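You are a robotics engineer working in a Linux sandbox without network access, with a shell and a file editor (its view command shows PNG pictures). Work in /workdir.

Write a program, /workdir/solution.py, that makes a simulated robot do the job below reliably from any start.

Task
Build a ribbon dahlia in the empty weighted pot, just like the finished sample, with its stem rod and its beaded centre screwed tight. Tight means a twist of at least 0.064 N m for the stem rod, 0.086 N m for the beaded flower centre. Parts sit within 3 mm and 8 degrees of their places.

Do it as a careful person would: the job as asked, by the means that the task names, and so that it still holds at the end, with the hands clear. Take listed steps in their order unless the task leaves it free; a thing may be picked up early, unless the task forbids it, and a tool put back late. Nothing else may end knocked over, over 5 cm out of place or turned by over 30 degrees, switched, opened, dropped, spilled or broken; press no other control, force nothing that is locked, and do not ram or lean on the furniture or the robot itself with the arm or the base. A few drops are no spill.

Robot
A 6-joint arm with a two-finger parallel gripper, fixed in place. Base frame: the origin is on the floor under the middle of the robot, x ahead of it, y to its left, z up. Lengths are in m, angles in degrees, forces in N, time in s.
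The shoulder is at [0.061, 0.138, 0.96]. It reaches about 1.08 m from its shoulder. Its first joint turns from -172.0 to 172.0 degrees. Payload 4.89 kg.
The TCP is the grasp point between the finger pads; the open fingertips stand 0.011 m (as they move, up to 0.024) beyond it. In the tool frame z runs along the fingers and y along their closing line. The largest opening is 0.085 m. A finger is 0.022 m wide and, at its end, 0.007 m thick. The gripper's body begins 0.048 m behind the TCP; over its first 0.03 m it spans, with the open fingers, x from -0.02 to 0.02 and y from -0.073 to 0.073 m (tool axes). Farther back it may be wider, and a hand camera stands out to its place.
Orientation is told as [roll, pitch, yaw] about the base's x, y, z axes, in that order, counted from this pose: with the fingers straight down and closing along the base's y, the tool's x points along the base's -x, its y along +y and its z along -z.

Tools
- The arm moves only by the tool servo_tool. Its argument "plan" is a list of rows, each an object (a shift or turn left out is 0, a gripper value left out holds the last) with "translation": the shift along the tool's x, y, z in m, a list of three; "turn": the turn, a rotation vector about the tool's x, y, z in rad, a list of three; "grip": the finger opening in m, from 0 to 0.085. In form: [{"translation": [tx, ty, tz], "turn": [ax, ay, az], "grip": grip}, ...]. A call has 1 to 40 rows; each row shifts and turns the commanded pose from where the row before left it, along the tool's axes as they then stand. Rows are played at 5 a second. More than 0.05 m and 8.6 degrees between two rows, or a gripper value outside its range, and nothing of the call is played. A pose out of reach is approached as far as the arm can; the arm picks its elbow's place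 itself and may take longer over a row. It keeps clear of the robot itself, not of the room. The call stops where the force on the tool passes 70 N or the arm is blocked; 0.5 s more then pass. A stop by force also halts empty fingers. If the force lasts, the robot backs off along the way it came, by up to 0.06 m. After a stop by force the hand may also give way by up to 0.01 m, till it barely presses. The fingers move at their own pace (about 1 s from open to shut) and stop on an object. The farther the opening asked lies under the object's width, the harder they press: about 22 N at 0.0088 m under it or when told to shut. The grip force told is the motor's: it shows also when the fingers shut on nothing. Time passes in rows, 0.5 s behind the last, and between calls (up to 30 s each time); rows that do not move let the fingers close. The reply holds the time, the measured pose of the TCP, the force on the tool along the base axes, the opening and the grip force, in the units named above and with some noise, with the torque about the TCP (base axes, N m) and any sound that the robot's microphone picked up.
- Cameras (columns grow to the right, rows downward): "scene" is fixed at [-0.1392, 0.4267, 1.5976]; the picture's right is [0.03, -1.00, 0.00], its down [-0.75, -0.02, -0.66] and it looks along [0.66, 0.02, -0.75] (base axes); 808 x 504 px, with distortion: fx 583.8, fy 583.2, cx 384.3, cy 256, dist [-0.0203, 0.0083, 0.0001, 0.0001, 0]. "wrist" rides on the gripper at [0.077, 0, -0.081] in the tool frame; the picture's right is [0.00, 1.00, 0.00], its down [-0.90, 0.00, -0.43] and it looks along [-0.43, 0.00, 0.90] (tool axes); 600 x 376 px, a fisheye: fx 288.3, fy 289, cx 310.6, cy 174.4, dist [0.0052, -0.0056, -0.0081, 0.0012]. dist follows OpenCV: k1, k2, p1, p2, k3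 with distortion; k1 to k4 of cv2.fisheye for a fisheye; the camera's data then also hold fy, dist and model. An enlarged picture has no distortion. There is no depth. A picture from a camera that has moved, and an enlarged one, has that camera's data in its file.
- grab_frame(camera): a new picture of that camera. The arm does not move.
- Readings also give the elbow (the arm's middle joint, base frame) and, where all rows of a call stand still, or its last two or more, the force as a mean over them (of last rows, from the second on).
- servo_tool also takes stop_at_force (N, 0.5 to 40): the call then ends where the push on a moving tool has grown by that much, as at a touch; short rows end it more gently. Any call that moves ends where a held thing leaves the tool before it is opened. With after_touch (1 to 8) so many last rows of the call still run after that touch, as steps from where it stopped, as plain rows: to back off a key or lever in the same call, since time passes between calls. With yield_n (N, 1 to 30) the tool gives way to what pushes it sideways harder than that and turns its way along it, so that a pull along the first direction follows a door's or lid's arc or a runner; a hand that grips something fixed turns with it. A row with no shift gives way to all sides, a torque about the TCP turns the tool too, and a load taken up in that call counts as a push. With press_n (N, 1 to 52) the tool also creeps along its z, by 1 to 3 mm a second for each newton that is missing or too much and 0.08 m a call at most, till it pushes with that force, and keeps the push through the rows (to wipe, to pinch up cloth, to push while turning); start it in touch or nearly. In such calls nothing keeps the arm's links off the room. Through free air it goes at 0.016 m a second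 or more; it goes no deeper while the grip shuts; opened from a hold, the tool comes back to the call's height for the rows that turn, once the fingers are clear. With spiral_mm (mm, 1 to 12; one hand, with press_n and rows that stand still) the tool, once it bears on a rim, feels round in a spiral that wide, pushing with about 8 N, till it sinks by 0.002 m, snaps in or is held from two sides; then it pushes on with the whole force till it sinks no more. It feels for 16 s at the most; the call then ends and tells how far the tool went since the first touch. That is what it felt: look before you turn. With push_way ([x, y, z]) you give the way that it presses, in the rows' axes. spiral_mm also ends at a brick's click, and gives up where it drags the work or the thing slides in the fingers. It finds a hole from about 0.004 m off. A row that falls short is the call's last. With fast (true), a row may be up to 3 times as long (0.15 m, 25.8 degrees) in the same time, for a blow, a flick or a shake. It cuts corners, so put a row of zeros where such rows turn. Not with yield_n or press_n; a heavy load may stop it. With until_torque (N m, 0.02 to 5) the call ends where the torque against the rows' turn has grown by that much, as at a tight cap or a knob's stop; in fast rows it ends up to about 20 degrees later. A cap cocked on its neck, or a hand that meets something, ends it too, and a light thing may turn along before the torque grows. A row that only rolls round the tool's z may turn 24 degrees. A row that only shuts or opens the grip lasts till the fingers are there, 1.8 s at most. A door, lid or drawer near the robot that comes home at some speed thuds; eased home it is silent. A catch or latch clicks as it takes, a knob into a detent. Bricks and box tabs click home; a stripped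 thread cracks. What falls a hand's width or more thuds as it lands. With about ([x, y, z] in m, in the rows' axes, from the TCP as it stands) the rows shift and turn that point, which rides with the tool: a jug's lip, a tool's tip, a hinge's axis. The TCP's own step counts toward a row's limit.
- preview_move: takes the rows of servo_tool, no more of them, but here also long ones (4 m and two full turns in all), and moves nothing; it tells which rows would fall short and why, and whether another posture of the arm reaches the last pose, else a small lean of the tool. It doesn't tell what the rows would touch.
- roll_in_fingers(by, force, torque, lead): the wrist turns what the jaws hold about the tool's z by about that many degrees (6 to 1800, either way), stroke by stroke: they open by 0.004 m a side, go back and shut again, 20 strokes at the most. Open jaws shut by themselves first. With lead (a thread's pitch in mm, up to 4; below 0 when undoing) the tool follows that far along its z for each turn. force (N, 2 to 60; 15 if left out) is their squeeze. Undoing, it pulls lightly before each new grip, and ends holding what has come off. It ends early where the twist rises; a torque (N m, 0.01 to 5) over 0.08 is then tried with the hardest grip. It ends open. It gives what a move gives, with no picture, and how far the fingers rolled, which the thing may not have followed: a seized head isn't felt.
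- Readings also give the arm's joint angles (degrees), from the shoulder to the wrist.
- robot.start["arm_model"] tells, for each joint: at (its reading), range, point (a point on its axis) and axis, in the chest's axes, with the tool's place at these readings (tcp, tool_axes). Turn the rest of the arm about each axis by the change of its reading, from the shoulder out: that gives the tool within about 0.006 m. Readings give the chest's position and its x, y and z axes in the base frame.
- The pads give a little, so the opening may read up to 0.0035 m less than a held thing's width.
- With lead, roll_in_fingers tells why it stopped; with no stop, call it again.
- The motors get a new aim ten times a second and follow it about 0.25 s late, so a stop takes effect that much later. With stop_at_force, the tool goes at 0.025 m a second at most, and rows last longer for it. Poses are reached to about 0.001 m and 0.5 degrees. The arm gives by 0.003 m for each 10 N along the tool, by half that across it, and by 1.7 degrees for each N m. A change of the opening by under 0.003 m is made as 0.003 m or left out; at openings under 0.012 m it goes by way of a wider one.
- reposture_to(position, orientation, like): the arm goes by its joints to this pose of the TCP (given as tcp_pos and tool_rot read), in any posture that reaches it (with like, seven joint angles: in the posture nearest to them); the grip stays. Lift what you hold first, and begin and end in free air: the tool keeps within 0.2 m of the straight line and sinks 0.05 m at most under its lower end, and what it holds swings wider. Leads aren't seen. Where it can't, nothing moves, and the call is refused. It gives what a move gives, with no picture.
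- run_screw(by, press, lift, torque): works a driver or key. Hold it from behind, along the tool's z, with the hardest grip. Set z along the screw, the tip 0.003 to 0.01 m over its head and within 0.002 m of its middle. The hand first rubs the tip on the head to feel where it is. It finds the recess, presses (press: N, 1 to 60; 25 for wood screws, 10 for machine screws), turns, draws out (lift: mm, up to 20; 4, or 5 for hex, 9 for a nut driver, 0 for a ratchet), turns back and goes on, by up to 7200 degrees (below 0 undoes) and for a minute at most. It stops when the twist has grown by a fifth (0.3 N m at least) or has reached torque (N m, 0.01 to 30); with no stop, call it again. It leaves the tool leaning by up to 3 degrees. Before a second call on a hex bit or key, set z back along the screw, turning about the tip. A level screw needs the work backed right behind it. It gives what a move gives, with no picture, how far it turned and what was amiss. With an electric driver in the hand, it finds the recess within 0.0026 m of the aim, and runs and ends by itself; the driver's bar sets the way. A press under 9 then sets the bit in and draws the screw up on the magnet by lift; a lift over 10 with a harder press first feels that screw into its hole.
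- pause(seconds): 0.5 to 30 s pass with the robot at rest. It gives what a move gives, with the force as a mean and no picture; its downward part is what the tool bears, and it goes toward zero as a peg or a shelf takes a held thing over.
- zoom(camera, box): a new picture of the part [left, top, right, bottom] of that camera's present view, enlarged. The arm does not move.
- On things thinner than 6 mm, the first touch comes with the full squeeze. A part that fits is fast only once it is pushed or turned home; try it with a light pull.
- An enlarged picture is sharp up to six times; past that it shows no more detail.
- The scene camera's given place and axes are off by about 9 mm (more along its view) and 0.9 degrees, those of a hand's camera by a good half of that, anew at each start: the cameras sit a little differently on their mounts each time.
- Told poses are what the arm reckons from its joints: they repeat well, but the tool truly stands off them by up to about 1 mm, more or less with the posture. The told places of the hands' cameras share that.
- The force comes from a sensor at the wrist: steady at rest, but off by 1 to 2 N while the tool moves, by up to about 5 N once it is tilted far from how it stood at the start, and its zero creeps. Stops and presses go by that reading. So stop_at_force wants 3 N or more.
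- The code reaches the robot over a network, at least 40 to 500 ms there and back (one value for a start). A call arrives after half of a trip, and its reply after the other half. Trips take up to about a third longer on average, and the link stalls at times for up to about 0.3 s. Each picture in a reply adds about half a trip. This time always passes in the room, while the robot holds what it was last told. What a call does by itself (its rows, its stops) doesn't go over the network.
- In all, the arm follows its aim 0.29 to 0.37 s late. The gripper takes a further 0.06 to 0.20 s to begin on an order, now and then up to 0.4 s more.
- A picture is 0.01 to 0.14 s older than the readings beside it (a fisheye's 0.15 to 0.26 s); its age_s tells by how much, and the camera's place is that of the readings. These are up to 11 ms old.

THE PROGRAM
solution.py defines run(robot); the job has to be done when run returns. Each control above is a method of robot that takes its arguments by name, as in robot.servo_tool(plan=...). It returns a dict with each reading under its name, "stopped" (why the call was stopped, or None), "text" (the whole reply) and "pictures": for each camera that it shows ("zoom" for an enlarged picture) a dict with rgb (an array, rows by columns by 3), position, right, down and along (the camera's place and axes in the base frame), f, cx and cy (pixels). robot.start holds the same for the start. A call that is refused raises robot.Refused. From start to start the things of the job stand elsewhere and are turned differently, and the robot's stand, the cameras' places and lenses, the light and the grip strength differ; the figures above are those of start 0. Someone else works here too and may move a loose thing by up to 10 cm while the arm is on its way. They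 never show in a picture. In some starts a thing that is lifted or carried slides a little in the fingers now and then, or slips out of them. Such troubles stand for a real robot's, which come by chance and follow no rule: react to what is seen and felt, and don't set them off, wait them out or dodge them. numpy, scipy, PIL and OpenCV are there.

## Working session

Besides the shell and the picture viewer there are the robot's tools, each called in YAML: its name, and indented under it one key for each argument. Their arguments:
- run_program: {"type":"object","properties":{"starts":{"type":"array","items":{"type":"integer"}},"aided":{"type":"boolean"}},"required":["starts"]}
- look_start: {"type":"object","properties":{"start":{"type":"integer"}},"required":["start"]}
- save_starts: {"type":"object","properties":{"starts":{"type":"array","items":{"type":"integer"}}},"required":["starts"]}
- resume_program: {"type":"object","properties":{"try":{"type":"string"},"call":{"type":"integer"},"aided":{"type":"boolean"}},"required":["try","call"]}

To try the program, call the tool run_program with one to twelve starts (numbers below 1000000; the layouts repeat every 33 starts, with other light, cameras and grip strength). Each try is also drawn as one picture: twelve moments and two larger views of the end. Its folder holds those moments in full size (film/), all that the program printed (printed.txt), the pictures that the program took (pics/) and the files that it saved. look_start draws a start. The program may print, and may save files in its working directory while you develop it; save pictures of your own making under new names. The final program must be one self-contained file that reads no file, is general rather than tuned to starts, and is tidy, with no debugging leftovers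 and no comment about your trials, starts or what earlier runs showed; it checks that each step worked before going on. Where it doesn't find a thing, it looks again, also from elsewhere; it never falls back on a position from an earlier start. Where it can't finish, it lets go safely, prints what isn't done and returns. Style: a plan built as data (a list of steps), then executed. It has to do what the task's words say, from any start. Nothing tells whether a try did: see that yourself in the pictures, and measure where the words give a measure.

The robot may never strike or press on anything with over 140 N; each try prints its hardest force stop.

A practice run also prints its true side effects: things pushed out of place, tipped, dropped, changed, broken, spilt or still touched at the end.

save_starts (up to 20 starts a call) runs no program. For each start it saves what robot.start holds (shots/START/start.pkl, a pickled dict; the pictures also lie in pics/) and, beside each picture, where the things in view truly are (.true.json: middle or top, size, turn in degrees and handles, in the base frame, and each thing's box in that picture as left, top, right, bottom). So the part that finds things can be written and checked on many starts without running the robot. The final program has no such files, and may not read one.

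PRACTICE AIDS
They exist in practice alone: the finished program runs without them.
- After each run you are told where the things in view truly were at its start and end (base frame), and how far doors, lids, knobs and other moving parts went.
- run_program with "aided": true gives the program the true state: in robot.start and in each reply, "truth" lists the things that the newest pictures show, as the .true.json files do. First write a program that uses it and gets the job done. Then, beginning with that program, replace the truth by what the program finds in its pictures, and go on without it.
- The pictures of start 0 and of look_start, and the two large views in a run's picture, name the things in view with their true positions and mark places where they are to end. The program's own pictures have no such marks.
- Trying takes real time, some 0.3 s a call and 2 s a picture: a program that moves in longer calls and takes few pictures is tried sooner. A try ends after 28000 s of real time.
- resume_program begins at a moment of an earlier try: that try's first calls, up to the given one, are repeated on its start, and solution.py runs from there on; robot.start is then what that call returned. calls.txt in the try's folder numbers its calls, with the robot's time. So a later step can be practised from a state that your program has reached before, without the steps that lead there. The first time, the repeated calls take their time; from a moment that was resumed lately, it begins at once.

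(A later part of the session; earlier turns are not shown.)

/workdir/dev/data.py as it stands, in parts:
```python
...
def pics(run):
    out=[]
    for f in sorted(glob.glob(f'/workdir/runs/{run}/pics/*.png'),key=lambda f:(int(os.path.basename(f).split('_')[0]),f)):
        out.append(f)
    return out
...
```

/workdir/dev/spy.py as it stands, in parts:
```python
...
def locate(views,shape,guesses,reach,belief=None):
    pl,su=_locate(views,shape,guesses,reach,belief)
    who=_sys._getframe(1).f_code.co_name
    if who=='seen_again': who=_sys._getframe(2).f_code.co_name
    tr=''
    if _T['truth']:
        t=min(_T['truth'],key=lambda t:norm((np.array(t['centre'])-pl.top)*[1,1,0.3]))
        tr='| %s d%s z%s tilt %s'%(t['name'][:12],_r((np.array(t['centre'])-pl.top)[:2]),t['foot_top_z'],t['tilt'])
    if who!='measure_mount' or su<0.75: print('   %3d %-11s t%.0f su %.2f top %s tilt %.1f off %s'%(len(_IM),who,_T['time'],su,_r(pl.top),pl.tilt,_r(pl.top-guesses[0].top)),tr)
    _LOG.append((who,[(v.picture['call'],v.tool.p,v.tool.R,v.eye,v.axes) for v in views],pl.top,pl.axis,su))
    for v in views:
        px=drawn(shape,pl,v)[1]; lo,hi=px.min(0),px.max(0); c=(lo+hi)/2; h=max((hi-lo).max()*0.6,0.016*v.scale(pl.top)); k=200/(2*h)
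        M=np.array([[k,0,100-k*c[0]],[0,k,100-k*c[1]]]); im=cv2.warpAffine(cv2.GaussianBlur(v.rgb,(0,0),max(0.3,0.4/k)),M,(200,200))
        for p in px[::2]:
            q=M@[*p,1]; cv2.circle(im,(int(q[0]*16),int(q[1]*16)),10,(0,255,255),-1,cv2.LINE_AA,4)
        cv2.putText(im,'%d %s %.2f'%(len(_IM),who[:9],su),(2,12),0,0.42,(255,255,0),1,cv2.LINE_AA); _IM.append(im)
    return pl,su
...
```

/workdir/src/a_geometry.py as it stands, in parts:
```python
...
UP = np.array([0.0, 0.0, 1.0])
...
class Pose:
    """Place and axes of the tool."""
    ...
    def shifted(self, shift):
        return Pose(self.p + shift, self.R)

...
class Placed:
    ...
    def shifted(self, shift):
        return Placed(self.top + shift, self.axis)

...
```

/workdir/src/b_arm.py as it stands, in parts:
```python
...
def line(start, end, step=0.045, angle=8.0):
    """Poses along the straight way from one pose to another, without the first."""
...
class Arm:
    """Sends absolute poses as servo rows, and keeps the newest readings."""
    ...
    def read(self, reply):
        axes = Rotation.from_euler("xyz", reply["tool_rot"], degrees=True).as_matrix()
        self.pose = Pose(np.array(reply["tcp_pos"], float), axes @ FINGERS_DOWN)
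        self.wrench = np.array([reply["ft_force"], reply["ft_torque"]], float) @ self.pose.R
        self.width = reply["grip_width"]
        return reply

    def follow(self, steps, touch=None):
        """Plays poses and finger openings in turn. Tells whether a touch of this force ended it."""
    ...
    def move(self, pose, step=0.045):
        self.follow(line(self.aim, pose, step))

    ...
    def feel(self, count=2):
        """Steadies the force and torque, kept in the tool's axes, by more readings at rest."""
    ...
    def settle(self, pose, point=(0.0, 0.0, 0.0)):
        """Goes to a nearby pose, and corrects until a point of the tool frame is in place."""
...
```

View /workdir/start0/pics/000_scene.png

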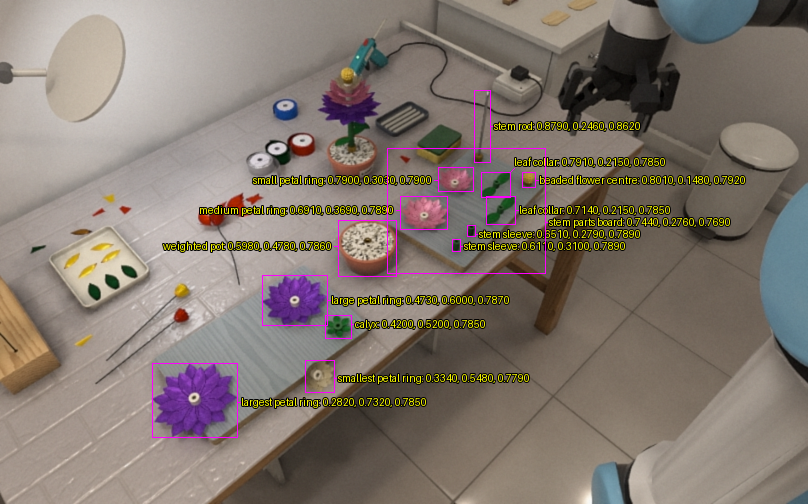

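```bash
cd /workdir; sed -n 268,290p runs/018_start2/calls.txt | cut -c1-330; cat runs/018_start17/log.txt | cut -c1-200 | sed -n 1,200p
```

```text
268 510.5 s zoom
269 513.9 s servo_tool
270 515.6 s servo_tool
271 517.7 s servo_tool
272 520.4 s servo_tool
273 520.9 s zoom
274 523.1 s servo_tool
275 523.6 s zoom
276 525.2 s servo_tool
277 526.5 s servo_tool
278 528.6 s servo_tool
279 530.0 s servo_tool
280 531.3 s servo_tool
281 533.2 s servo_tool
282 533.6 s zoom
283 535.9 s servo_tool
284 536.3 s zoom
285 538.0 s servo_tool
286 542.7 s servo_tool
287 544.3 s servo_tool
288 546.4 s servo_tool
289 549.9 s servo_tool
290 550.4 s zoom
== find the empty pot (call 1, t 0)
   mount [-10.3, -1.2, 0.9] [0.36, -0.44, 0.51] pot [649.2, 576.3, 812.3] bearing 49.75 {'sample': [0.871, 0.619], 'rod': [0.902, 0.329], 'flower': [0.649, 0.576]}
== stand the stem rod in the pot (call 33, t 46)
     9 inspect     t76 su 0.77 top [925.2, 331.1, 954.6] tilt 0.1 off [2.8, 1.4, -7.7] | stem rod d[0.8, 1.9] z[0.77, 0.954] tilt 0
   grasp stem rod turned 0 lean 15
    11 take        t82 su 0.82 top [925.4, 331.5, 954.5] tilt 0.1 off [0.2, 0.4, 0.0] | stem rod d[0.6, 1.5] z[0.77, 0.954] tilt 0
   lifted width 0.0061 held [-4.1, 0.0, -7.1] [-0.26, 0.0, -0.97]
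    12 sight_mouth t94 su 0.89 top [648.9, 576.0, 812.3] tilt 0.0 off [-0.3, -0.3, 0.0] | weighted pot d[1.1, 1.0] z[0.76, 0.812] tilt 0
    13 check_hold  t96 su 0.59 top [645.1, 577.4, 1010.1] tilt 0.3 off [-3.8, 1.0, -1.4] | stem rod d[1.9, -0.4] z[0.827, 1.011] tilt 0
    14 check_hold  t98 su 0.60 top [643.2, 579.0, 1010.7] tilt 4.1 off [-5.0, 2.2, -0.1] | stem rod d[6.8, -2.0] z[0.827, 1.012] tilt 0
    15 check_hold  t100 su 0.66 top [648.3, 576.1, 1009.3] tilt 2.1 off [-0.3, 0.4, -1.6] | stem rod d[0.7, 0.9] z[0.827, 1.012] tilt 4
    [59 t105] stopped in row 5: the force on the tool changed by as much as was aske [] [0.6591, 0.5724, 0.9877] [-3.7, 1.5, 0.0] 0.0061
    [60 t106] stopped in row 1: the force on the tool changed by as much as was aske [] [0.6593, 0.5719, 0.9877] [-3.4, 1.1, 0.0] 0.0061
depth 0.003289937647569796 sunk 0.003 pull 6.7623187251192 angle 210
    wound 210 210:54/6
== screw the stem rod down (call 72, t 126)
    16 see_on_pot  t132 su 0.57 top [648.5, 574.1, 994.4] tilt 0.1 off [-0.4, -1.8, 0.7] | stem rod d[0.5, 0.9] z[0.81, 0.994] tilt 0
    wound 490 140:21/5 140:29/4
    wound 770 140:12/5 140:10/5
    wound 1050 140:-16/3 140:-6/3
    wound 1330 140:11/4 140:-31/3
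    wound 1610 140:16/5 140:4/4
    wound 1890 140:1/5 140:-20/3
    wound 2166 120:11/3 12:11/3 12:11/4 12:10/3 12:11/2 12:11/3 12:-19/3 12:-9/3 12:-9/4 12:1/4 12:12/2 12:2/2 12:41/3 12:80/3
    18 see_on_pot  t282 su 0.54 top [648.1, 573.4, 989.3] tilt 0.1 off [-0.4, -0.8, 1.0] | stem rod d[0.9, 1.6] z[0.804, 0.988] tilt 0
== tighten the stem rod (call 174, t 282)
    wound 2172 12:273/11 -3:-56/11
== slide the stem sleeve on the rod (call 191, t 307)
    20 inspect     t315 su 0.95 top [666.0, 424.1, 800.5] tilt 0.1 off [0.3, 1.7, 0.2] | stem sleeve d[1.0, 0.9] z[0.778, 0.8] tilt 0
   grasp stem sleeve turned 0 lean 0
    22 take        t321 su 0.96 top [665.7, 424.6, 800.6] tilt 0.1 off [-0.3, 0.4, 0.1] | stem sleeve d[1.3, 0.4] z[0.778, 0.8] tilt 0
   lifted width 0.0129 held [0.4, 0.0, 10.3] [0.0, 0.0, -1.0]
    23 sight_mouth t330 su 0.62 top [648.7, 573.8, 988.3] tilt 0.0 off [0.5, 0.4, 0.0] | stem rod d[0.3, 0.2] z[0.804, 0.988] tilt 0
    24 check_hold  t331 su 0.81 top [649.4, 575.3, 1023.8] tilt 0.3 off [0.7, 0.6, -1.2] | stem sleeve d[-0.4, 0.7] z[1.002, 1.024] tilt 0
  depth 75.5 of 73.3
    25 see_on_pot  t347 su 0.66 top [648.0, 573.2, 849.6] tilt 0.1 off [-0.7, -0.6, 1.3] | stem sleeve d[0.0, 0.8] z[0.826, 0.848] tilt 0
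== slide the leaf collar on the rod (call 218, t 347)
    27 inspect     t354 su 0.85 top [758.3, 318.4, 792.4] tilt 1.6 off [-1.3, 2.9, 0.1] | leaf collar d[0.7, 0.6] z[0.778, 0.792] tilt 0
   grasp leaf collar turned -50 lean 0
    29 take        t362 su 0.85 top [758.3, 318.3, 792.9] tilt 0.3 off [0.0, -0.1, 0.5] | leaf collar d[0.7, 0.7] z[0.778, 0.792] tilt 0
   lifted width 0.0139 held [0.2, 0.0, 16.0] [0.0, 0.0, -1.0]
    30 sight_mouth t370 su 0.69 top [649.0, 573.0, 988.3] tilt 0.1 off [1.0, -0.2, 0.0] | stem rod d[0.0, 1.0] z[0.804, 0.988] tilt 0
    31 check_hold  t373 su 0.69 top [648.4, 572.3, 1014.6] tilt 2.1 off [-0.1, -1.5, -1.4] | leaf collar d[0.6, 1.7] z[1.002, 1.016] tilt 0
    32 check_hold  t376 su 0.69 top [648.1, 573.1, 1017.2] tilt 0.1 off [-0.2, -0.1, -0.1] | leaf collar d[-0.1, 1.9] z[1.002, 1.02] tilt 2
    [242 t379] stopped in row 6: the force on the tool changed by as much as was aske [] [0.6497, 0.5743, 1.0171] [-1.5, -1.3, -1.6] 0.0139
    [243 t381] stopped in row 4: the force on the tool changed by as much as was aske [] [0.6492, 0.5739, 1.0098] [-1.6, -0.8, -0.8] 0.0139
    [244 t383] stopped in row 10: the force on the tool changed by as much as was ask [] [0.6495, 0.5742, 0.9716] [-1.2, -2.0, -1.5] 0.0139
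    [245 t385] stopped in row 5: the force on the tool changed by as much as was aske [] [0.6496, 0.5745, 0.9539] [-1.5, -1.6, -2.1] 0.0139
    [246 t386] stopped in row 2: the force on the tool changed by as much as was aske [] [0.6495, 0.5739, 0.9537] [-1.3, -1.6, -2.0] 0.0139
  depth 66.1 of 71.0
    33 see_on_pot  t394 su 0.46 top [648.5, 574.1, 862.1] tilt 0.1 off [-0.5, 1.0, -0.2] | leaf collar d[0.5, 0.9] z[0.848, 0.862] tilt 0
== slide the stem sleeve on the rod (call 252, t 394)
    35 inspect     t402 su 0.95 top [701.9, 389.2, 800.2] tilt 0.1 off [-3.1, 0.5, -0.1] | stem sleeve d[0.1, 0.8] z[0.778, 0.8] tilt 0
   grasp stem sleeve turned 0 lean 0
    37 take        t409 su 0.96 top [701.6, 389.3, 800.0] tilt 0.1 off [-0.3, 0.1, -0.2] | stem sleeve d[0.4, 0.7] z[0.778, 0.8] tilt 0
   lifted width 0.0129 held [0.0, 0.0, 9.4] [-0.01, 0.0, -1.0]
    38 sight_mouth t418 su 0.60 top [648.6, 573.9, 988.3] tilt 0.1 off [0.1, -0.1, 0.0] | stem rod d[0.4, 1.1] z[0.804, 0.988] tilt 0
    39 check_hold  t420 su 0.77 top [648.4, 574.6, 1024.0] tilt 0.3 off [0.5, 0.4, -0.6] | stem sleeve d[-0.4, 0.4] z[1.003, 1.025] tilt 0
    [272 t423] stopped in row 7: the force on the tool changed by as much as was aske [] [0.6475, 0.5732, 1.0107] [0.0, -0.4, -1.0] 0.0129
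  depth 72.5 of 72.4
    40 see_on_pot  t434 su 0.47 top [648.0, 573.8, 884.7] tilt 0.3 off [-0.6, -0.2, 0.4] | stem sleeve d[0.0, 0.2] z[0.862, 0.884] tilt 0
== slide the leaf collar on the rod (call 279, t 434)
    42 inspect     t442 su 0.86 top [834.8, 310.7, 792.6] tilt 0.6 off [-2.9, 2.7, 0.3] | leaf collar d[0.2, 1.3] z[0.778, 0.792] tilt 0
   grasp leaf collar turned -50 lean 0
    44 take        t449 su 0.86 top [834.9, 310.6, 792.5] tilt 0.3 off [0.1, -0.1, 0.0] | leaf collar d[0.1, 1.4] z[0.778, 0.792] tilt 0
   lifted width 0.0139 held [-0.6, 0.0, 16.1] [0.01, 0.0, -1.0]
    45 sight_mouth t458 su 0.77 top [648.7, 573.9, 988.3] tilt 0.0 off [0.8, 0.1, 0.0] | stem rod d[0.3, 1.1] z[0.804, 0.988] tilt 0
    46 check_hold  t460 su 0.68 top [647.9, 574.2, 1017.1] tilt 1.9 off [0.0, 0.4, -1.5] | leaf collar d[0.1, 0.8] z[1.004, 1.018] tilt 0
    [300 t467] stopped in row 17: the force on the tool changed by as much as was ask [] [0.6489, 0.5739, 0.962] [-0.2, -0.6, -0.7] 0.0139
    [301 t469] stopped in row 3: the force on the tool changed by as much as was aske [] [0.6489, 0.5734, 0.9576] [0.1, -0.1, -1.2] 0.0139
  depth 71.4 of 71.1
    47 see_on_pot  t479 su 0.48 top [647.8, 573.8, 898.8] tilt 0.4 off [-0.9, -0.1, 0.5] | stem rod d[0.2, 1.2] z[0.804, 0.988] tilt 0
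== slide the calyx on the rod (call 308, t 479)
    49 inspect     t486 su 0.89 top [338.6, 645.7, 776.9] tilt 5.5 off [3.2, 1.0, -16.4] | calyx d[1.4, 1.3] z[0.756, 0.782] tilt 11
   grasp calyx turned -20 lean 0
    51 take        t492 su 0.80 top [338.6, 645.6, 776.8] tilt 6.3 off [0.0, -0.1, -0.1] | calyx d[1.4, 1.4] z[0.756, 0.782] tilt 11
   lifted width 0.0469 held [-0.6, 0.0, 12.6] [0.0, 0.0, -1.0]
    52 sight_mouth t502 su 0.47 top [647.8, 573.5, 988.3] tilt 0.1 off [0.0, -0.3, 0.0] | stem rod d[0.2, 1.5] z[0.804, 0.988] tilt 0
    53 check_hold  t505 su 0.77 top [646.6, 573.5, 1019.0] tilt 8.3 off [-0.7, -0.5, -0.2] | calyx d[1.4, 2.5] z[0.999, 1.023] tilt 8
    [327 t508] stopped in row 6: the force on the tool changed by as much as was aske [] [0.6481, 0.5752, 1.0151] [0.1, -0.9, -1.0] 0.0469
    [328 t509] stopped in row 2: the force on the tool changed by as much as was aske [] [0.6482, 0.5751, 1.015] [-0.2, -0.7, -0.7] 0.0469
  depth 0.9 of 68.6
    54 sight_mouth t513 su 0.64 top [647.9, 573.4, 988.3] tilt 0.1 off [0.1, -0.1, 0.0] | stem rod d[0.1, 1.6] z[0.804, 0.988] tilt 0
    55 check_hold  t515 su 0.76 top [647.8, 575.6, 1016.1] tilt 2.4 off [-0.1, 1.8, -2.1] | calyx d[0.2, 0.4] z[1.002, 1.018] tilt 0
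    56 check_hold  t516 su 0.78 top [648.2, 573.6, 1018.1] tilt 1.3 off [0.0, 0.3, -0.2] | calyx d[-0.2, 0.4] z[1.004, 1.021] tilt 2
    [339 t521] stopped in row 6: the force on the tool changed by as much as was aske [] [0.6479, 0.5731, 1.0161] [-0.4, -0.8, 0.4] 0.0469
    [340 t522] stopped in row 2: the force on the tool changed by as much as was aske [] [0.6479, 0.5731, 1.0161] [-0.4, -0.6, 1.4] 0.0469
  depth 2.1 of 68.7
    57 sight_mouth t527 su 0.64 top [648.4, 573.3, 988.3] tilt 0.1 off [0.5, -0.2, 0.0] | stem rod d[-0.4, 1.7] z[0.804, 0.988] tilt 0
    58 check_hold  t529 su 0.75 top [646.8, 571.7, 1020.8] tilt 3.1 off [-2.0, -1.5, 1.6] | calyx d[0.2, 1.3] z[1.004, 1.023] tilt 3
    59 check_hold  t530 su 0.73 top [648.7, 573.1, 1018.7] tilt 0.7 off [0.2, -0.1, 0.5] | calyx d[0.3, 0.9] z[1.003, 1.019] tilt 1
    [350 t534] stopped in row 7: the force on the tool changed by as much as was aske [] [0.65, 0.5753, 1.0075] [-1.9, -0.7, -1.2] 0.0469
  depth 68.8 of 70.6
    60 see_on_pot  t545 su 0.54 top [648.0, 573.8, 913.2] tilt 0.2 off [-0.5, 0.6, 0.0] | calyx d[0.0, 1.2] z[0.898, 0.913] tilt 0
== slide the largest petal ring on the rod (call 357, t 545)
    62 inspect     t554 su 0.94 top [332.6, 897.8, 786.9] tilt 20.3 off [0.2, 5.6, -4.4] | largest peta d[1.4, -1.8] z[0.75, 0.811] tilt 21
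   grasp largest petal ring turned 50 lean 25
    64 take        t559 su 0.94 top [332.6, 897.7, 786.9] tilt 20.3 off [0.0, -0.1, 0.0] | largest peta d[1.4, -1.7] z[0.75, 0.811] tilt 21
   lifted width 0.016 held [0.0, 0.0, 19.9] [-0.42, 0.0, -0.91]
    65 sight_mouth t570 su 0.54 top [647.6, 574.0, 988.3] tilt 0.0 off [-0.4, 0.2, 0.0] | calyx d[0.4, 1.0] z[0.898, 0.913] tilt 0
    66 check_hold  t572 su 0.61 top [647.6, 575.7, 1017.9] tilt 0.7 off [-0.6, -0.5, 0.0] | largest peta d[0.4, 0.3] z[1.004, 1.019] tilt 0
    [377 t576] stopped in row 5: the force on the tool changed by as much as was aske [] [0.6417, 0.5692, 1.0188] [0.8, -0.1, -0.1] 0.016
    [378 t576] stopped in row 3: the force on the tool changed by as much as was aske [] [0.6419, 0.5693, 1.0178] [1.2, -0.2, -1.4] 0.016
  depth 1.6 of 66.0
    67 sight_mouth t580 su 0.79 top [648.4, 574.3, 988.3] tilt 0.1 off [0.9, 0.3, 0.0] | calyx d[-0.4, 0.7] z[0.898, 0.913] tilt 0
    68 check_hold  t582 su 0.62 top [647.7, 574.7, 1016.1] tilt 0.1 off [0.0, 0.3, -0.4] | largest peta d[0.3, 0.3] z[1.002, 1.018] tilt 1
    [386 t587] stopped in row 15: the force on the tool changed by as much as was ask [] [0.6415, 0.5692, 0.974] [1.0, -0.2, -2.1] 0.016
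  depth 65.0 of 66.0
    69 see_on_pot  t598 su 0.71 top [648.3, 573.8, 925.4] tilt 0.0 off [-0.1, -0.5, -0.9] | largest peta d[-0.3, 1.2] z[0.913, 0.926] tilt 0
== slide the large petal ring on the rod (call 393, t 598)
    71 inspect     t605 su 0.95 top [433.9, 780.4, 791.2] tilt 0.1 off [2.9, -0.3, -0.1] | large petal  d[0.1, 0.6] z[0.778, 0.796] tilt 0
   grasp large petal ring turned 0 lean 0
    73 take        t611 su 0.94 top [433.9, 780.3, 791.2] tilt 0.1 off [0.0, -0.1, 0.0] | large petal  d[0.1, 0.7] z[0.778, 0.796] tilt 0
   lifted width 0.016 held [0.4, 0.0, 16.4] [0.0, 0.0, -1.0]
    74 sight_mouth t620 su 0.62 top [647.2, 573.8, 988.3] tilt 0.1 off [-1.1, 0.0, 0.0] | largest peta d[0.8, 1.2] z[0.913, 0.926] tilt 0
    75 check_hold  t622 su 0.66 top [647.0, 574.3, 1017.9] tilt 3.2 off [0.0, -0.2, 0.1] | large petal  d[0.0, 0.7] z[1.005, 1.024] tilt 0
    [413 t626] stopped in row 6: the force on the tool changed by as much as was aske [] [0.6466, 0.5737, 1.016] [-0.2, -0.9, 0.0] 0.016
    [414 t627] stopped in row 2: the force on the tool changed by as much as was aske [] [0.6468, 0.5735, 1.0156] [0.2, -0.9, -1.0] 0.016
  depth 2.0 of 53.0
    76 sight_mouth t630 su 0.66 top [647.5, 573.7, 988.3] tilt 0.1 off [0.3, -0.1, 0.0] | largest peta d[0.5, 1.3] z[0.913, 0.926] tilt 0
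    77 check_hold  t632 su 0.62 top [647.1, 574.7, 1017.1] tilt 3.6 off [0.0, 0.2, 0.3] | large petal  d[0.9, 1.3] z[1.0, 1.026] tilt 3
  depth 53.6 of 53.0
    78 see_on_pot  t646 su 0.71 top [648.3, 573.6, 939.1] tilt 0.1 off [0.8, -0.1, -0.2] | large petal  d[0.7, 1.4] z[0.926, 0.944] tilt 0
== slide the medium petal ring on the rod (call 428, t 646)
    80 inspect     t657 su 0.88 top [750.4, 474.6, 791.6] tilt 1.0 off [-0.9, 1.0, 0.3] | medium petal d[1.6, 0.4] z[0.778, 0.8] tilt 0
   grasp medium petal ring turned 0 lean 0
    82 take        t668 su 0.90 top [750.6, 474.5, 791.2] tilt 0.1 off [0.3, -0.1, -0.4] | medium petal d[1.4, 0.5] z[0.778, 0.8] tilt 0
   lifted width 0.0156 held [-0.1, 0.0, 18.7] [0.0, 0.0, -1.0]
    83 sight_mouth t676 su 0.75 top [648.6, 573.9, 988.3] tilt 0.0 off [0.3, 0.3, 0.0] | large petal  d[0.4, 1.1] z[0.926, 0.944] tilt 0
    84 check_hold  t678 su 0.62 top [648.8, 575.4, 1015.8] tilt 3.1 off [1.0, 1.0, -0.9] | medium petal d[1.2, -0.4] z[1.003, 1.026] tilt 1
  depth 39.8 of 40.0
    85 see_on_pot  t691 su 0.64 top [647.8, 573.6, 952.3] tilt 0.1 off [-0.8, -0.3, 0.0] | medium petal d[1.2, 0.4] z[0.939, 0.961] tilt 0
== slide the small petal ring on the rod (call 454, t 691)
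    87 inspect     t698 su 0.91 top [843.2, 397.7, 791.5] tilt 0.1 off [-1.0, 0.6, 0.2] | small petal  d[0.8, 1.3] z[0.778, 0.802] tilt 0
   grasp small petal ring turned 0 lean 0
    89 take        t703 su 0.90 top [843.2, 397.8, 791.1] tilt 0.1 off [0.0, 0.1, -0.4] | small petal  d[0.8, 1.2] z[0.778, 0.802] tilt 0
   lifted width 0.0697 held [0.0, 0.0, 11.0] [0.0, 0.0, -1.0]
    90 sight_mouth t713 su 0.73 top [648.7, 573.4, 988.3] tilt 0.0 off [0.8, -0.2, 0.0] | medium petal d[0.3, 0.6] z[0.939, 0.961] tilt 0
    91 check_hold  t715 su 0.85 top [649.9, 575.7, 1015.7] tilt 1.3 off [1.6, 1.9, -0.2] | small petal  d[0.1, 1.3] z[1.002, 1.028] tilt 1
    92 check_hold  t718 su 0.85 top [649.3, 573.3, 1016.8] tilt 0.3 off [0.1, -0.1, 0.2] | small petal  d[0.7, 0.7] z[1.003, 1.028] tilt 0
    [478 t722] stopped in row 7: the force on the tool changed by as much as was aske [] [0.6466, 0.5723, 1.0036] [-1.0, -0.1, -0.9] 0.0697
  depth 26.6 of 27.0
    93 see_on_pot  t731 su 0.63 top [648.2, 573.5, 965.5] tilt 0.1 off [-0.5, 0.1, 0.3] | small petal  d[-0.2, 0.5] z[0.952, 0.976] tilt 0
== slide the smallest petal ring on the rod (call 485, t 731)
    95 inspect     t738 su 0.80 top [280.7, 724.9, 780.3] tilt 55.1 off [1.8, -2.8, -11.0] | smallest pet d[0.3, 2.1] z[0.742, 0.813] tilt 56
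   grasp smallest petal ring turned -20 lean -25
    97 take        t745 su 0.97 top [280.7, 725.2, 779.7] tilt 55.2 off [0.0, 0.3, -0.7] | smallest pet d[0.3, 1.8] z[0.742, 0.813] tilt 56
   lifted width 0.0524 held [-2.1, 0.0, 16.8] [0.42, 0.0, -0.91]
    98 sight_mouth t757 su 0.62 top [648.0, 573.1, 988.3] tilt 0.0 off [-0.2, -0.4, 0.0] | small petal  d[0.0, 0.9] z[0.952, 0.976] tilt 0
    99 check_hold  t759 su 0.87 top [646.1, 571.0, 1014.6] tilt 1.1 off [-1.8, -1.1, -1.0] | smallest pet d[-0.1, 2.0] z[1.001, 1.024] tilt 1
   100 check_hold  t763 su 0.86 top [648.9, 572.6, 1016.5] tilt 0.3 off [0.2, -0.2, 0.1] | smallest pet d[0.1, 2.4] z[1.003, 1.026] tilt 1
  depth 13.2 of 14.0
   101 see_on_pot  t774 su 0.73 top [648.1, 573.6, 978.9] tilt 0.1 off [0.1, 0.5, 0.6] | smallest pet d[-0.1, 2.4] z[0.965, 0.988] tilt 0
== set the beaded centre on the rod (call 515, t 774)
   103 inspect     t782 su 0.74 top [838.0, 241.9, 808.1] tilt 2.7 off [-3.2, 2.4, 1.8] | beaded flowe d[0.0, 1.1] z[0.778, 0.806] tilt 0
   grasp beaded centre turned 0 lean 0
   105 take        t788 su 0.75 top [837.5, 242.0, 808.1] tilt 1.8 off [-0.5, 0.1, 0.0] | beaded flowe d[0.5, 1.0] z[0.778, 0.806] tilt 0
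   lifted width 0.0245 held [-0.1, 0.0, 5.1] [0.0, 0.0, -1.0]
   106 sight_mouth t800 su 0.81 top [648.1, 573.5, 988.3] tilt 0.0 off [0.0, -0.1, 0.0] | smallest pet d[-0.1, 2.5] z[0.965, 0.988] tilt 0
   107 check_hold  t802 su 0.59 top [647.9, 573.5, 1031.0] tilt 1.0 off [-0.8, -0.1, 0.1] | beaded flowe d[-0.9, 0.5] z[1.001, 1.029] tilt 0
    [537 t807] stopped in row 5: the force on the tool changed by as much as was aske [] [0.65, 0.5738, 1.0201] [0.3, 0.0, -3.7] 0.0245
    [538 t808] stopped in row 2: the force on the tool changed by as much as was aske [] [0.6493, 0.5735, 1.0202] [0.6, 0.3, 0.2] 0.0245
depth 0.001045036124348031 sunk 0.003 pull 9.299797003624876 angle 280
    wound 280 280:17/3
== screw the beaded centre down (call 550, t 831)
   108 see_on_pot  t836 su 0.59 top [644.7, 574.4, 1012.2] tilt 0.2 off [-3.4, 0.8, -0.3] | beaded flowe d[0.3, 0.6] z[0.984, 1.012] tilt 0
    wound 560 140:15/5 140:33/4
    wound 840 140:10/5 140:10/4
    wound 1120 140:25/5 140:-15/4
    wound 1400 140:40/5 140:50/4
    wound 1680 140:10/5 140:-21/3
    wound 1960 140:10/5 140:19/6
    wound 2190 50:0/6 12:10/6 12:0/6 12:30/6 12:-0/6 12:30/6 12:-0/6 12:30/6 12:-10/6 12:-10/6 12:10/6 12:10/6 12:30/6 12:20/6 12:50/6 12:140/6
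   110 see_on_pot  t1022 su 0.57 top [643.6, 573.2, 1007.5] tilt 0.1 off [-1.1, -1.1, 0.2] | beaded flowe d[0.4, 0.8] z[0.979, 1.007] tilt 0
== tighten the beaded centre (call 665, t 1022)
    wound 2224 12:160/10 4:119/11 4:169/10 4:210/10 4:250/10 4:261/9 4:291/10 4:301/10 4:341/10 4:361/9 4:351/8 4:212/7 4:292/8 4:421/7 -3:-159/7
== look the flower over and clear the hand (call 731, t 1091)
   112 see_on_pot  t1096 su 0.59 top [642.8, 573.4, 1006.8] tilt 0.2 off [-0.8, 0.2, -0.5] | beaded flowe d[0.2, 1.6] z[0.979, 1.007] tilt 0
The dahlia is built.
```

```bash
cd /workdir; sed -i "s/t\['foot_top_z'\],t\['tilt'\]/t.get('foot_top_z'),t.get('tilt')/" dev/spy.py
cat src/a_geometry.py src/b_arm.py > solution.py; cat >> solution.py <<'E'

def run(robot):
    arm=Arm(robot); arm.opening=0.0
    p0=arm.pose; print('start',p0.p,arm.width)
    base=Pose(np.array([0.5966,0.5102,1.0191+0.004]),p0.R)
    for dx,dy in [(0,0),(1,0),(2,0),(3,0),(-1,0),(-2,0),(-3,0),(0,1),(0,2),(0,3),(0,-1),(0,-2),(0,-3),(1.4,1.4),(-1.4,-1.4),(1.4,-1.4),(-1.4,1.4)]:
        h=base.shifted(np.array([dx,dy,0])*1e-3)
        arm.settle(h); at=arm.pose.p.copy(); f0=arm.wrench.copy()
        st=arm.follow(line(arm.aim,arm.aim.shifted(-0.024*UP),step=0.004),7.0)
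        print('off',np.round((at-base.p)*1e3,1),'stopped',st,'end',np.round((arm.pose.p-base.p)*1e3,1),'f',np.round(((arm.wrench-f0)@arm.pose.R.T)[0],1))
        arm.move(Pose(np.array([*arm.aim.p[:2],base.p[2]]),arm.aim.R),step=0.008)
E
```

```text
(no output)
```

resume_program:
  try: "018_start2"
  call: 277
  aided: true

```text
start 2: the program ran to its end; ended at 614 s after 61 calls; force stops 0; side effects: dh sleeve0 is still touched; picture: runs/019_start2/film.png
truly, at the start (base frame, m): weighted pot middle [0.592, 0.507, 0.786], turned -44.0 degrees; stem sleeve middle [0.594, 0.359, 0.789], turned -46.0 degrees; leaf collar middle [0.683, 0.25, 0.785], turned -46.0 degrees; stem sleeve middle [0.628, 0.322, 0.789], turned -46.0 degrees; leaf collar middle [0.759, 0.24, 0.785], turned -46.0 degrees; calyx middle [0.407, 0.481, 0.785], turned 133.0 degrees; largest petal ring middle [0.274, 0.765, 0.785], turned 25.0 degrees; large petal ring middle [0.499, 0.605, 0.787], turned -48.0 degrees; medium petal ring middle [0.681, 0.405, 0.789], turned -46.0 degrees; small petal ring middle [0.77, 0.327, 0.79], turned -46.0 degrees; smallest petal ring middle [0.429, 0.688, 0.789], turned 144.0 degrees; stem rod middle [0.85, 0.258, 0.862], turned -46.0 degrees; beaded flower centre middle [0.76, 0.171, 0.792], turned -46.0 degrees; stem parts board middle [0.72, 0.306, 0.769], turned -46.0 degrees
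truly, at the end (base frame, m): weighted pot middle [0.596, 0.509, 0.786], turned -47.0 degrees; stem sleeve middle [0.595, 0.511, 1.002], turned -35.0 degrees; leaf collar middle [0.683, 0.25, 0.785], turned -46.0 degrees; stem sleeve middle [0.628, 0.322, 0.789], turned -46.0 degrees; leaf collar middle [0.759, 0.24, 0.785], turned -46.0 degrees; calyx middle [0.407, 0.481, 0.785], turned 133.0 degrees; largest petal ring middle [0.274, 0.765, 0.785], turned 25.0 degrees; large petal ring middle [0.499, 0.605, 0.787], turned -48.0 degrees; medium petal ring middle [0.681, 0.405, 0.789], turned -46.0 degrees; small petal ring middle [0.77, 0.327, 0.79], turned -46.0 degrees; smallest petal ring middle [0.429, 0.688, 0.789], turned 144.0 degrees; stem rod middle [0.596, 0.509, 0.896], turned 124.0 degrees; beaded flower centre middle [0.76, 0.171, 0.792], turned -46.0 degrees; finished dahlia middle [0.797, 0.59, 0.884], turned -67.0 degrees; stem parts board middle [0.72, 0.306, 0.769], turned -46.0 degrees; petal board middle [0.361, 0.643, 0.769], turned -49.0 degrees
start [0.5975 0.5108 1.0349] 0.0128
off [-0.3  0.  -0.6] stopped False end [ -0.4   0.1 -24.1] f [-0.1 -0.3  0.3]
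off [ 1.7 -0.3  0. ] stopped True end [ 1.5 -0.1 -3.5] f [ 0.  -0.3  0.6]
off [ 1.5 -0.1  0.5] stopped True end [ 1.4 -0.1 -3.5] f [-0.6 -0.2  0.8]
off [ 3.4  0.3 -0.5] stopped True end [ 3.8  0.2 -2.6] f [ 0.3 -0.1  0.5]
off [-1.3 -0.4  0. ] stopped True end [-0.8 -0.6 -3.7] f [ 0.5  0.6 -0.1]
off [-2.4  0.3  0. ] stopped True end [-2.2  0.7 -2.5] f [-0.1  0.2  1.1]
off [-3.   0.2 -0.2] stopped True end [-3.6 -0.4 -2.2] f [0.1 0.2 0.9]
off [0.4 1.1 0.1] stopped True end [ 0.2  0.7 -4.2] f [-0.7 -0.5 -0.8]
off [-0.2  1.6  0. ] stopped True end [ 0.1  0.9 -3.7] f [-0.4 -0.8  0.9]
off [-0.7  2.8  0.3] stopped True end [-0.5  3.  -2.7] f [-0.4  0.1  0.5]
off [ 0.  -1.6 -0.1] stopped True end [-0.1 -0.8 -4.5] f [-0.   0.4 -0.2]
off [ 0.1 -2.6  0.1] stopped True end [ 0.  -2.6 -2.5] f [ 0.1 -0.2  1. ]
off [ 0.6 -3.6 -0.4] stopped True end [ 0.7 -3.5 -2.3] f [-0.1 -0.   0.7]
off [ 1.   1.6 -0.4] stopped True end [ 0.9  1.3 -3.1] f [-0.2 -0.4  0.1]
off [-1.  -1.1 -0.3] stopped True end [-0.7 -0.5 -3.8] f [0.5 1.  0.7]
off [ 1.7 -1.7  0. ] stopped True end [ 1.6 -1.7 -2.6] f [ 0.5 -0.   0.7]
off [-1.4  1.4 -0.6] stopped True end [-0.9  1.5 -3.7] f [ 0.5 -1.3  1.5]
```

```bash
cd /workdir; cat src/a_geometry.py src/b_arm.py > solution.py; cat >> solution.py <<'E'

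def run(robot):
    arm=Arm(robot); arm.opening=0.0
    p0=arm.pose
    base=Pose(np.array([0.5965,0.5102,1.0191+0.001]),p0.R)
    R=lambda v,k=1e3:(np.round(np.asarray(v)*k,1)+0).tolist()
    def F(f0): return R(((arm.wrench-f0)@arm.pose.R.T)[0],1)
    def up():
        arm.aim=arm.pose
        arm.move(Pose(np.array([*arm.aim.p[:2],base.p[2]]),arm.aim.R),step=0.008)
    for mode in 'CAB':
      for dx,dy in [(1.5,0),(0,-1.5),(-1.6,1.6),(3,0)]:
        h=base.shifted(np.array([dx,dy,0])*1e-3)
        arm.settle(h); at=arm.pose.p.copy(); f0=arm.feel().copy()
        out=[]
        if mode=='C':
            for k in range(5):
                arm.move(arm.aim.shifted(-0.001*UP*(2 if k==0 else 1)))
                out.append((R(arm.pose.p-base.p),F(f0)))
        else:
            kw=dict(press_n=9,yield_n=1) if mode=='A' else dict(press_n=9,spiral_mm=3)
            try:
                r=arm.read(robot.servo_tool(plan=[{}]*5,**kw)); out=[R(arm.pose.p-base.p),F(f0),r['stopped'],r['time'],r['text'][-200:] if mode=='B' and dx==3 else '']
            except robot.Refused as e: out=[str(e)]
        print(mode,'off',R(at-base.p),out)
        up()
E
```

```text
(no output)
```

resume_program:
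  try: "018_start2"
  call: 277
  aided: true

```text
start 2: the program ran to its end; ended at 709 s after 90 calls; force stops 0; side effects: dh sleeve0 is still touched; picture: runs/020_start2/film.png
truly, at the start (base frame, m): weighted pot middle [0.592, 0.507, 0.786], turned -44.0 degrees; stem sleeve middle [0.594, 0.359, 0.789], turned -46.0 degrees; leaf collar middle [0.683, 0.25, 0.785], turned -46.0 degrees; stem sleeve middle [0.628, 0.322, 0.789], turned -46.0 degrees; leaf collar middle [0.759, 0.24, 0.785], turned -46.0 degrees; calyx middle [0.407, 0.481, 0.785], turned 133.0 degrees; largest petal ring middle [0.274, 0.765, 0.785], turned 25.0 degrees; large petal ring middle [0.499, 0.605, 0.787], turned -48.0 degrees; medium petal ring middle [0.681, 0.405, 0.789], turned -46.0 degrees; small petal ring middle [0.77, 0.327, 0.79], turned -46.0 degrees; smallest petal ring middle [0.429, 0.688, 0.789], turned 144.0 degrees; stem rod middle [0.85, 0.258, 0.862], turned -46.0 degrees; beaded flower centre middle [0.76, 0.171, 0.792], turned -46.0 degrees; stem parts board middle [0.72, 0.306, 0.769], turned -46.0 degrees
truly, at the end (base frame, m): weighted pot middle [0.596, 0.508, 0.786], turned -46.0 degrees; stem sleeve middle [0.595, 0.508, 0.998], turned -35.0 degrees; leaf collar middle [0.683, 0.25, 0.785], turned -46.0 degrees; stem sleeve middle [0.628, 0.322, 0.789], turned -46.0 degrees; leaf collar middle [0.759, 0.24, 0.785], turned -46.0 degrees; calyx middle [0.407, 0.481, 0.785], turned 133.0 degrees; largest petal ring middle [0.274, 0.765, 0.785], turned 25.0 degrees; large petal ring middle [0.499, 0.605, 0.787], turned -48.0 degrees; medium petal ring middle [0.681, 0.405, 0.789], turned -46.0 degrees; small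 petal ring middle [0.77, 0.327, 0.79], turned -46.0 degrees; smallest petal ring middle [0.429, 0.688, 0.789], turned 144.0 degrees; stem rod middle [0.596, 0.508, 0.896], turned 122.0 degrees; beaded flower centre middle [0.76, 0.171, 0.792], turned -46.0 degrees; finished dahlia middle [0.797, 0.59, 0.884], turned -67.0 degrees; stem parts board middle [0.72, 0.306, 0.769], turned -46.0 degrees; petal board middle [0.361, 0.643, 0.769], turned -49.0 degrees
C off [1.4, 0.0, 0.5] [([1.2, -0.2, -0.9], [-0.6, -0.1, 2.4]), ([1.0, -0.2, -1.2], [-0.9, -0.4, 4.5]), ([0.8, 0.1, -3.3], [-0.4, -0.1, 0.3]), ([0.6, -0.3, -4.5], [-0.1, 0.0, 0.4]), ([0.3, -0.4, -5.6], [-0.1, -0.2, 0.2])]
C off [-0.1, -1.6, -0.2] [([-0.1, -1.6, -0.3], [-0.1, -0.2, 3.1]), ([-0.1, -1.3, -0.6], [-0.2, 0.0, 4.6]), ([-0.2, -1.2, -0.9], [-0.2, 0.3, 4.3]), ([0.0, -1.2, -1.1], [-0.8, 1.4, 4.8]), ([-0.1, -1.3, -5.7], [0.2, 0.3, 0.5])]
C off [-1.5, 1.0, 0.1] [([-1.4, 1.0, 0.0], [-0.1, 0.2, 2.8]), ([-1.1, 0.9, -0.3], [0.0, 0.1, 4.3]), ([-1.4, 0.8, -0.6], [1.6, -0.3, 4.7]), ([-1.3, 1.0, -5.2], [0.5, 0.2, -0.2]), ([-1.1, 0.7, -5.9], [0.7, 0.2, 0.2])]
C off [3.3, -0.6, 0.2] [([3.6, -0.2, 0.2], [-0.9, -0.6, 3.1]), ([3.0, -0.3, -0.1], [-1.3, -0.6, 5.2]), ([2.9, -0.3, -0.3], [-1.5, -0.4, 6.6]), ([3.5, -0.3, -0.4], [-2.0, -0.5, 8.7]), ([2.7, -0.1, -0.5], [-1.6, -0.6, 7.6])]
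A off [1.5, 0.2, 0.7] [[0.9, 0.0, -7.4], [-0.2, -0.2, 0.5], None, 585.2, '']
A off [0.6, -1.5, 0.1] [[0.6, -0.7, -8.4], [-0.7, 1.7, 2.3], None, 592.5, '']
A off [-1.8, 2.0, 0.1] [[-1.1, 1.0, -0.5], [1.1, 0.6, 8.2], None, 601.2, '']
A off [3.1, -0.3, 0.5] [[3.2, -0.2, 0.3], [-0.4, -0.2, 9.1], None, 609.7, '']
B off [1.6, 0.1, 0.5] [[-1.3, -1.8, -80.0], [0.9, 4.0, 0.7], None, 642.6, '']
B off [0.3, -1.9, -0.7] [[-0.2, -2.4, -80.1], [0.9, 2.6, 1.4], None, 666.5, '']
B off [-1.8, 1.5, 0.4] [[-0.2, -1.3, -80.0], [-0.2, 1.4, -0.6], None, 685.7, '']
B off [3.0, -0.3, 0.0] [[-0.7, -1.3, -80.0], [1.6, 0.1, -1.5], None, 706.1, "the tool's z of: [170.0, -170.0]\nthe tool went since the first touch: [-0.0038, -0.0014, -0.0802]\nchest position: [-0.0001, 0.0, 0.9601]\nchest axes: [[1.0, 0.0, 0.0], [0.0, 1.0, 0.0], [0.0, 0.0, 1.0]]"]
```

View /workdir/runs/018_start17/fits0.jpg

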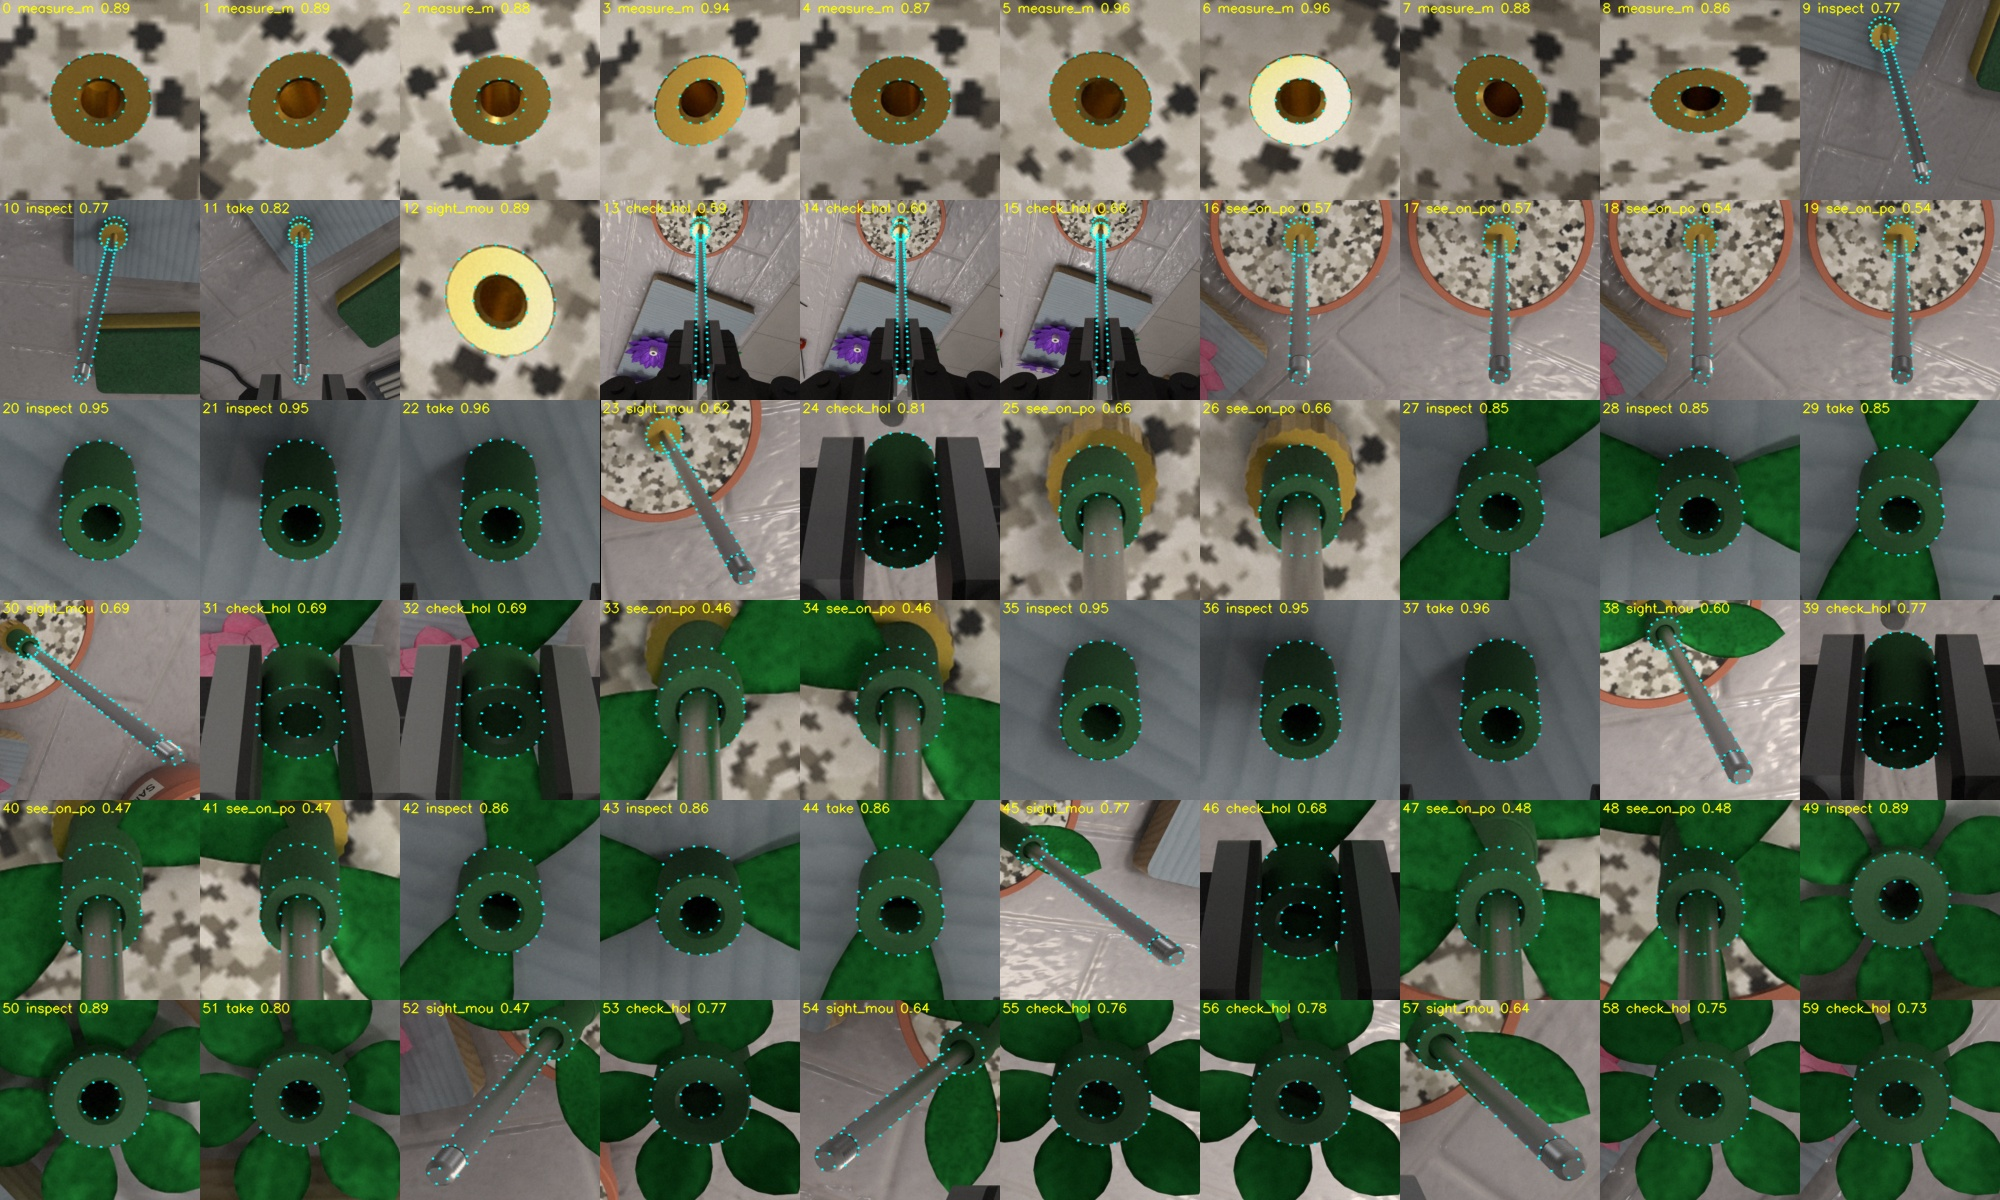

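```bash
cd /workdir; cat > dev/replay.py <<'E'
from data import *
def entries(run,g,who=None):
    log=pickle.load(open(f'/workdir/runs/{run}/log.pkl','rb'))
    files={}
    for f in pics(run):
        files.setdefault(int(os.path.basename(f).split('_')[0]),[]).append(f)
    return log,files
E
ls runs/018_start17/pics | sed -n 1,30p | tr '\n' ' '; ls runs/018_start17/pics | wc -l; python - <<'E'
import pickle
log=pickle.load(open('/workdir/runs/018_start17/log.pkl','rb'))
print([(l[0],[v[0] for v in l[1]]) for l in log[:14]])
E
grep -n "zoom\|grab" runs/018_start17/calls.txt | head -20; cat dev/t_lead.py
```

```text
000_scene.json 000_scene.png 000_wrist.json 000_wrist.png 001_wrist.json 001_wrist.png 003_wrist.json 003_wrist.png 004_zoom.json 004_zoom.png 007_wrist.json 007_wrist.png 008_zoom.json 008_zoom.png 010_wrist.json 010_wrist.png 011_zoom.json 011_zoom.png 014_wrist.json 014_wrist.png 015_zoom.json 015_zoom.png 018_wrist.json 018_wrist.png 020_zoom.json 020_zoom.png 022_zoom.json 022_zoom.png 025_zoom.json 025_zoom.png 276
[('measure_mount', [17]), ('measure_mount', [19]), ('measure_mount', [21]), ('measure_mount', [23]), ('measure_mount', [25]), ('measure_mount', [27]), ('measure_mount', [29]), ('measure_mount', [31]), ('measure_mount', [33]), ('inspect', [37, 39]), ('take', [43]), ('sight_mouth', [48]), ('check_hold', [50]), ('check_hold', [53])]
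1:1 0.1 s grab_frame
3:3 3.4 s grab_frame
4:4 3.5 s zoom
6:6 6.0 s grab_frame
7:7 6.0 s zoom
9:9 8.5 s grab_frame
10:10 8.6 s zoom
12:12 11.1 s grab_frame
13:13 11.2 s zoom
15:15 19.5 s grab_frame
17:17 20.9 s zoom
19:19 23.7 s zoom
21:21 26.4 s zoom
23:23 31.2 s zoom
25:25 33.2 s zoom
27:27 36.0 s zoom
29:29 38.7 s zoom
31:31 43.5 s zoom
33:33 45.9 s zoom
35:35 71.6 s grab_frame
from data import *
globals().update(load_src())
run=sys.argv[1]; fs=pics(run)[3:11]; k=globals()[sys.argv[2]]
for f in fs:
    v=View(pic(f)); cm=ColourMap(v); mid=level(v.eye)+0.25*unit(level(v.axes[:,2]))+0.789*UP
    print(f[-14:],[(round(m,2),np.round(p[:2],3).tolist(),[round(cm.misfit(o.colour,o.shares,Placed(p,UP)),2) for o in KINDS if o.colour==k.colour]) for m,p in sorted(cm.spots(k.colour,k.shares,mid,0.42),key=lambda x:x[0])][:4])
```

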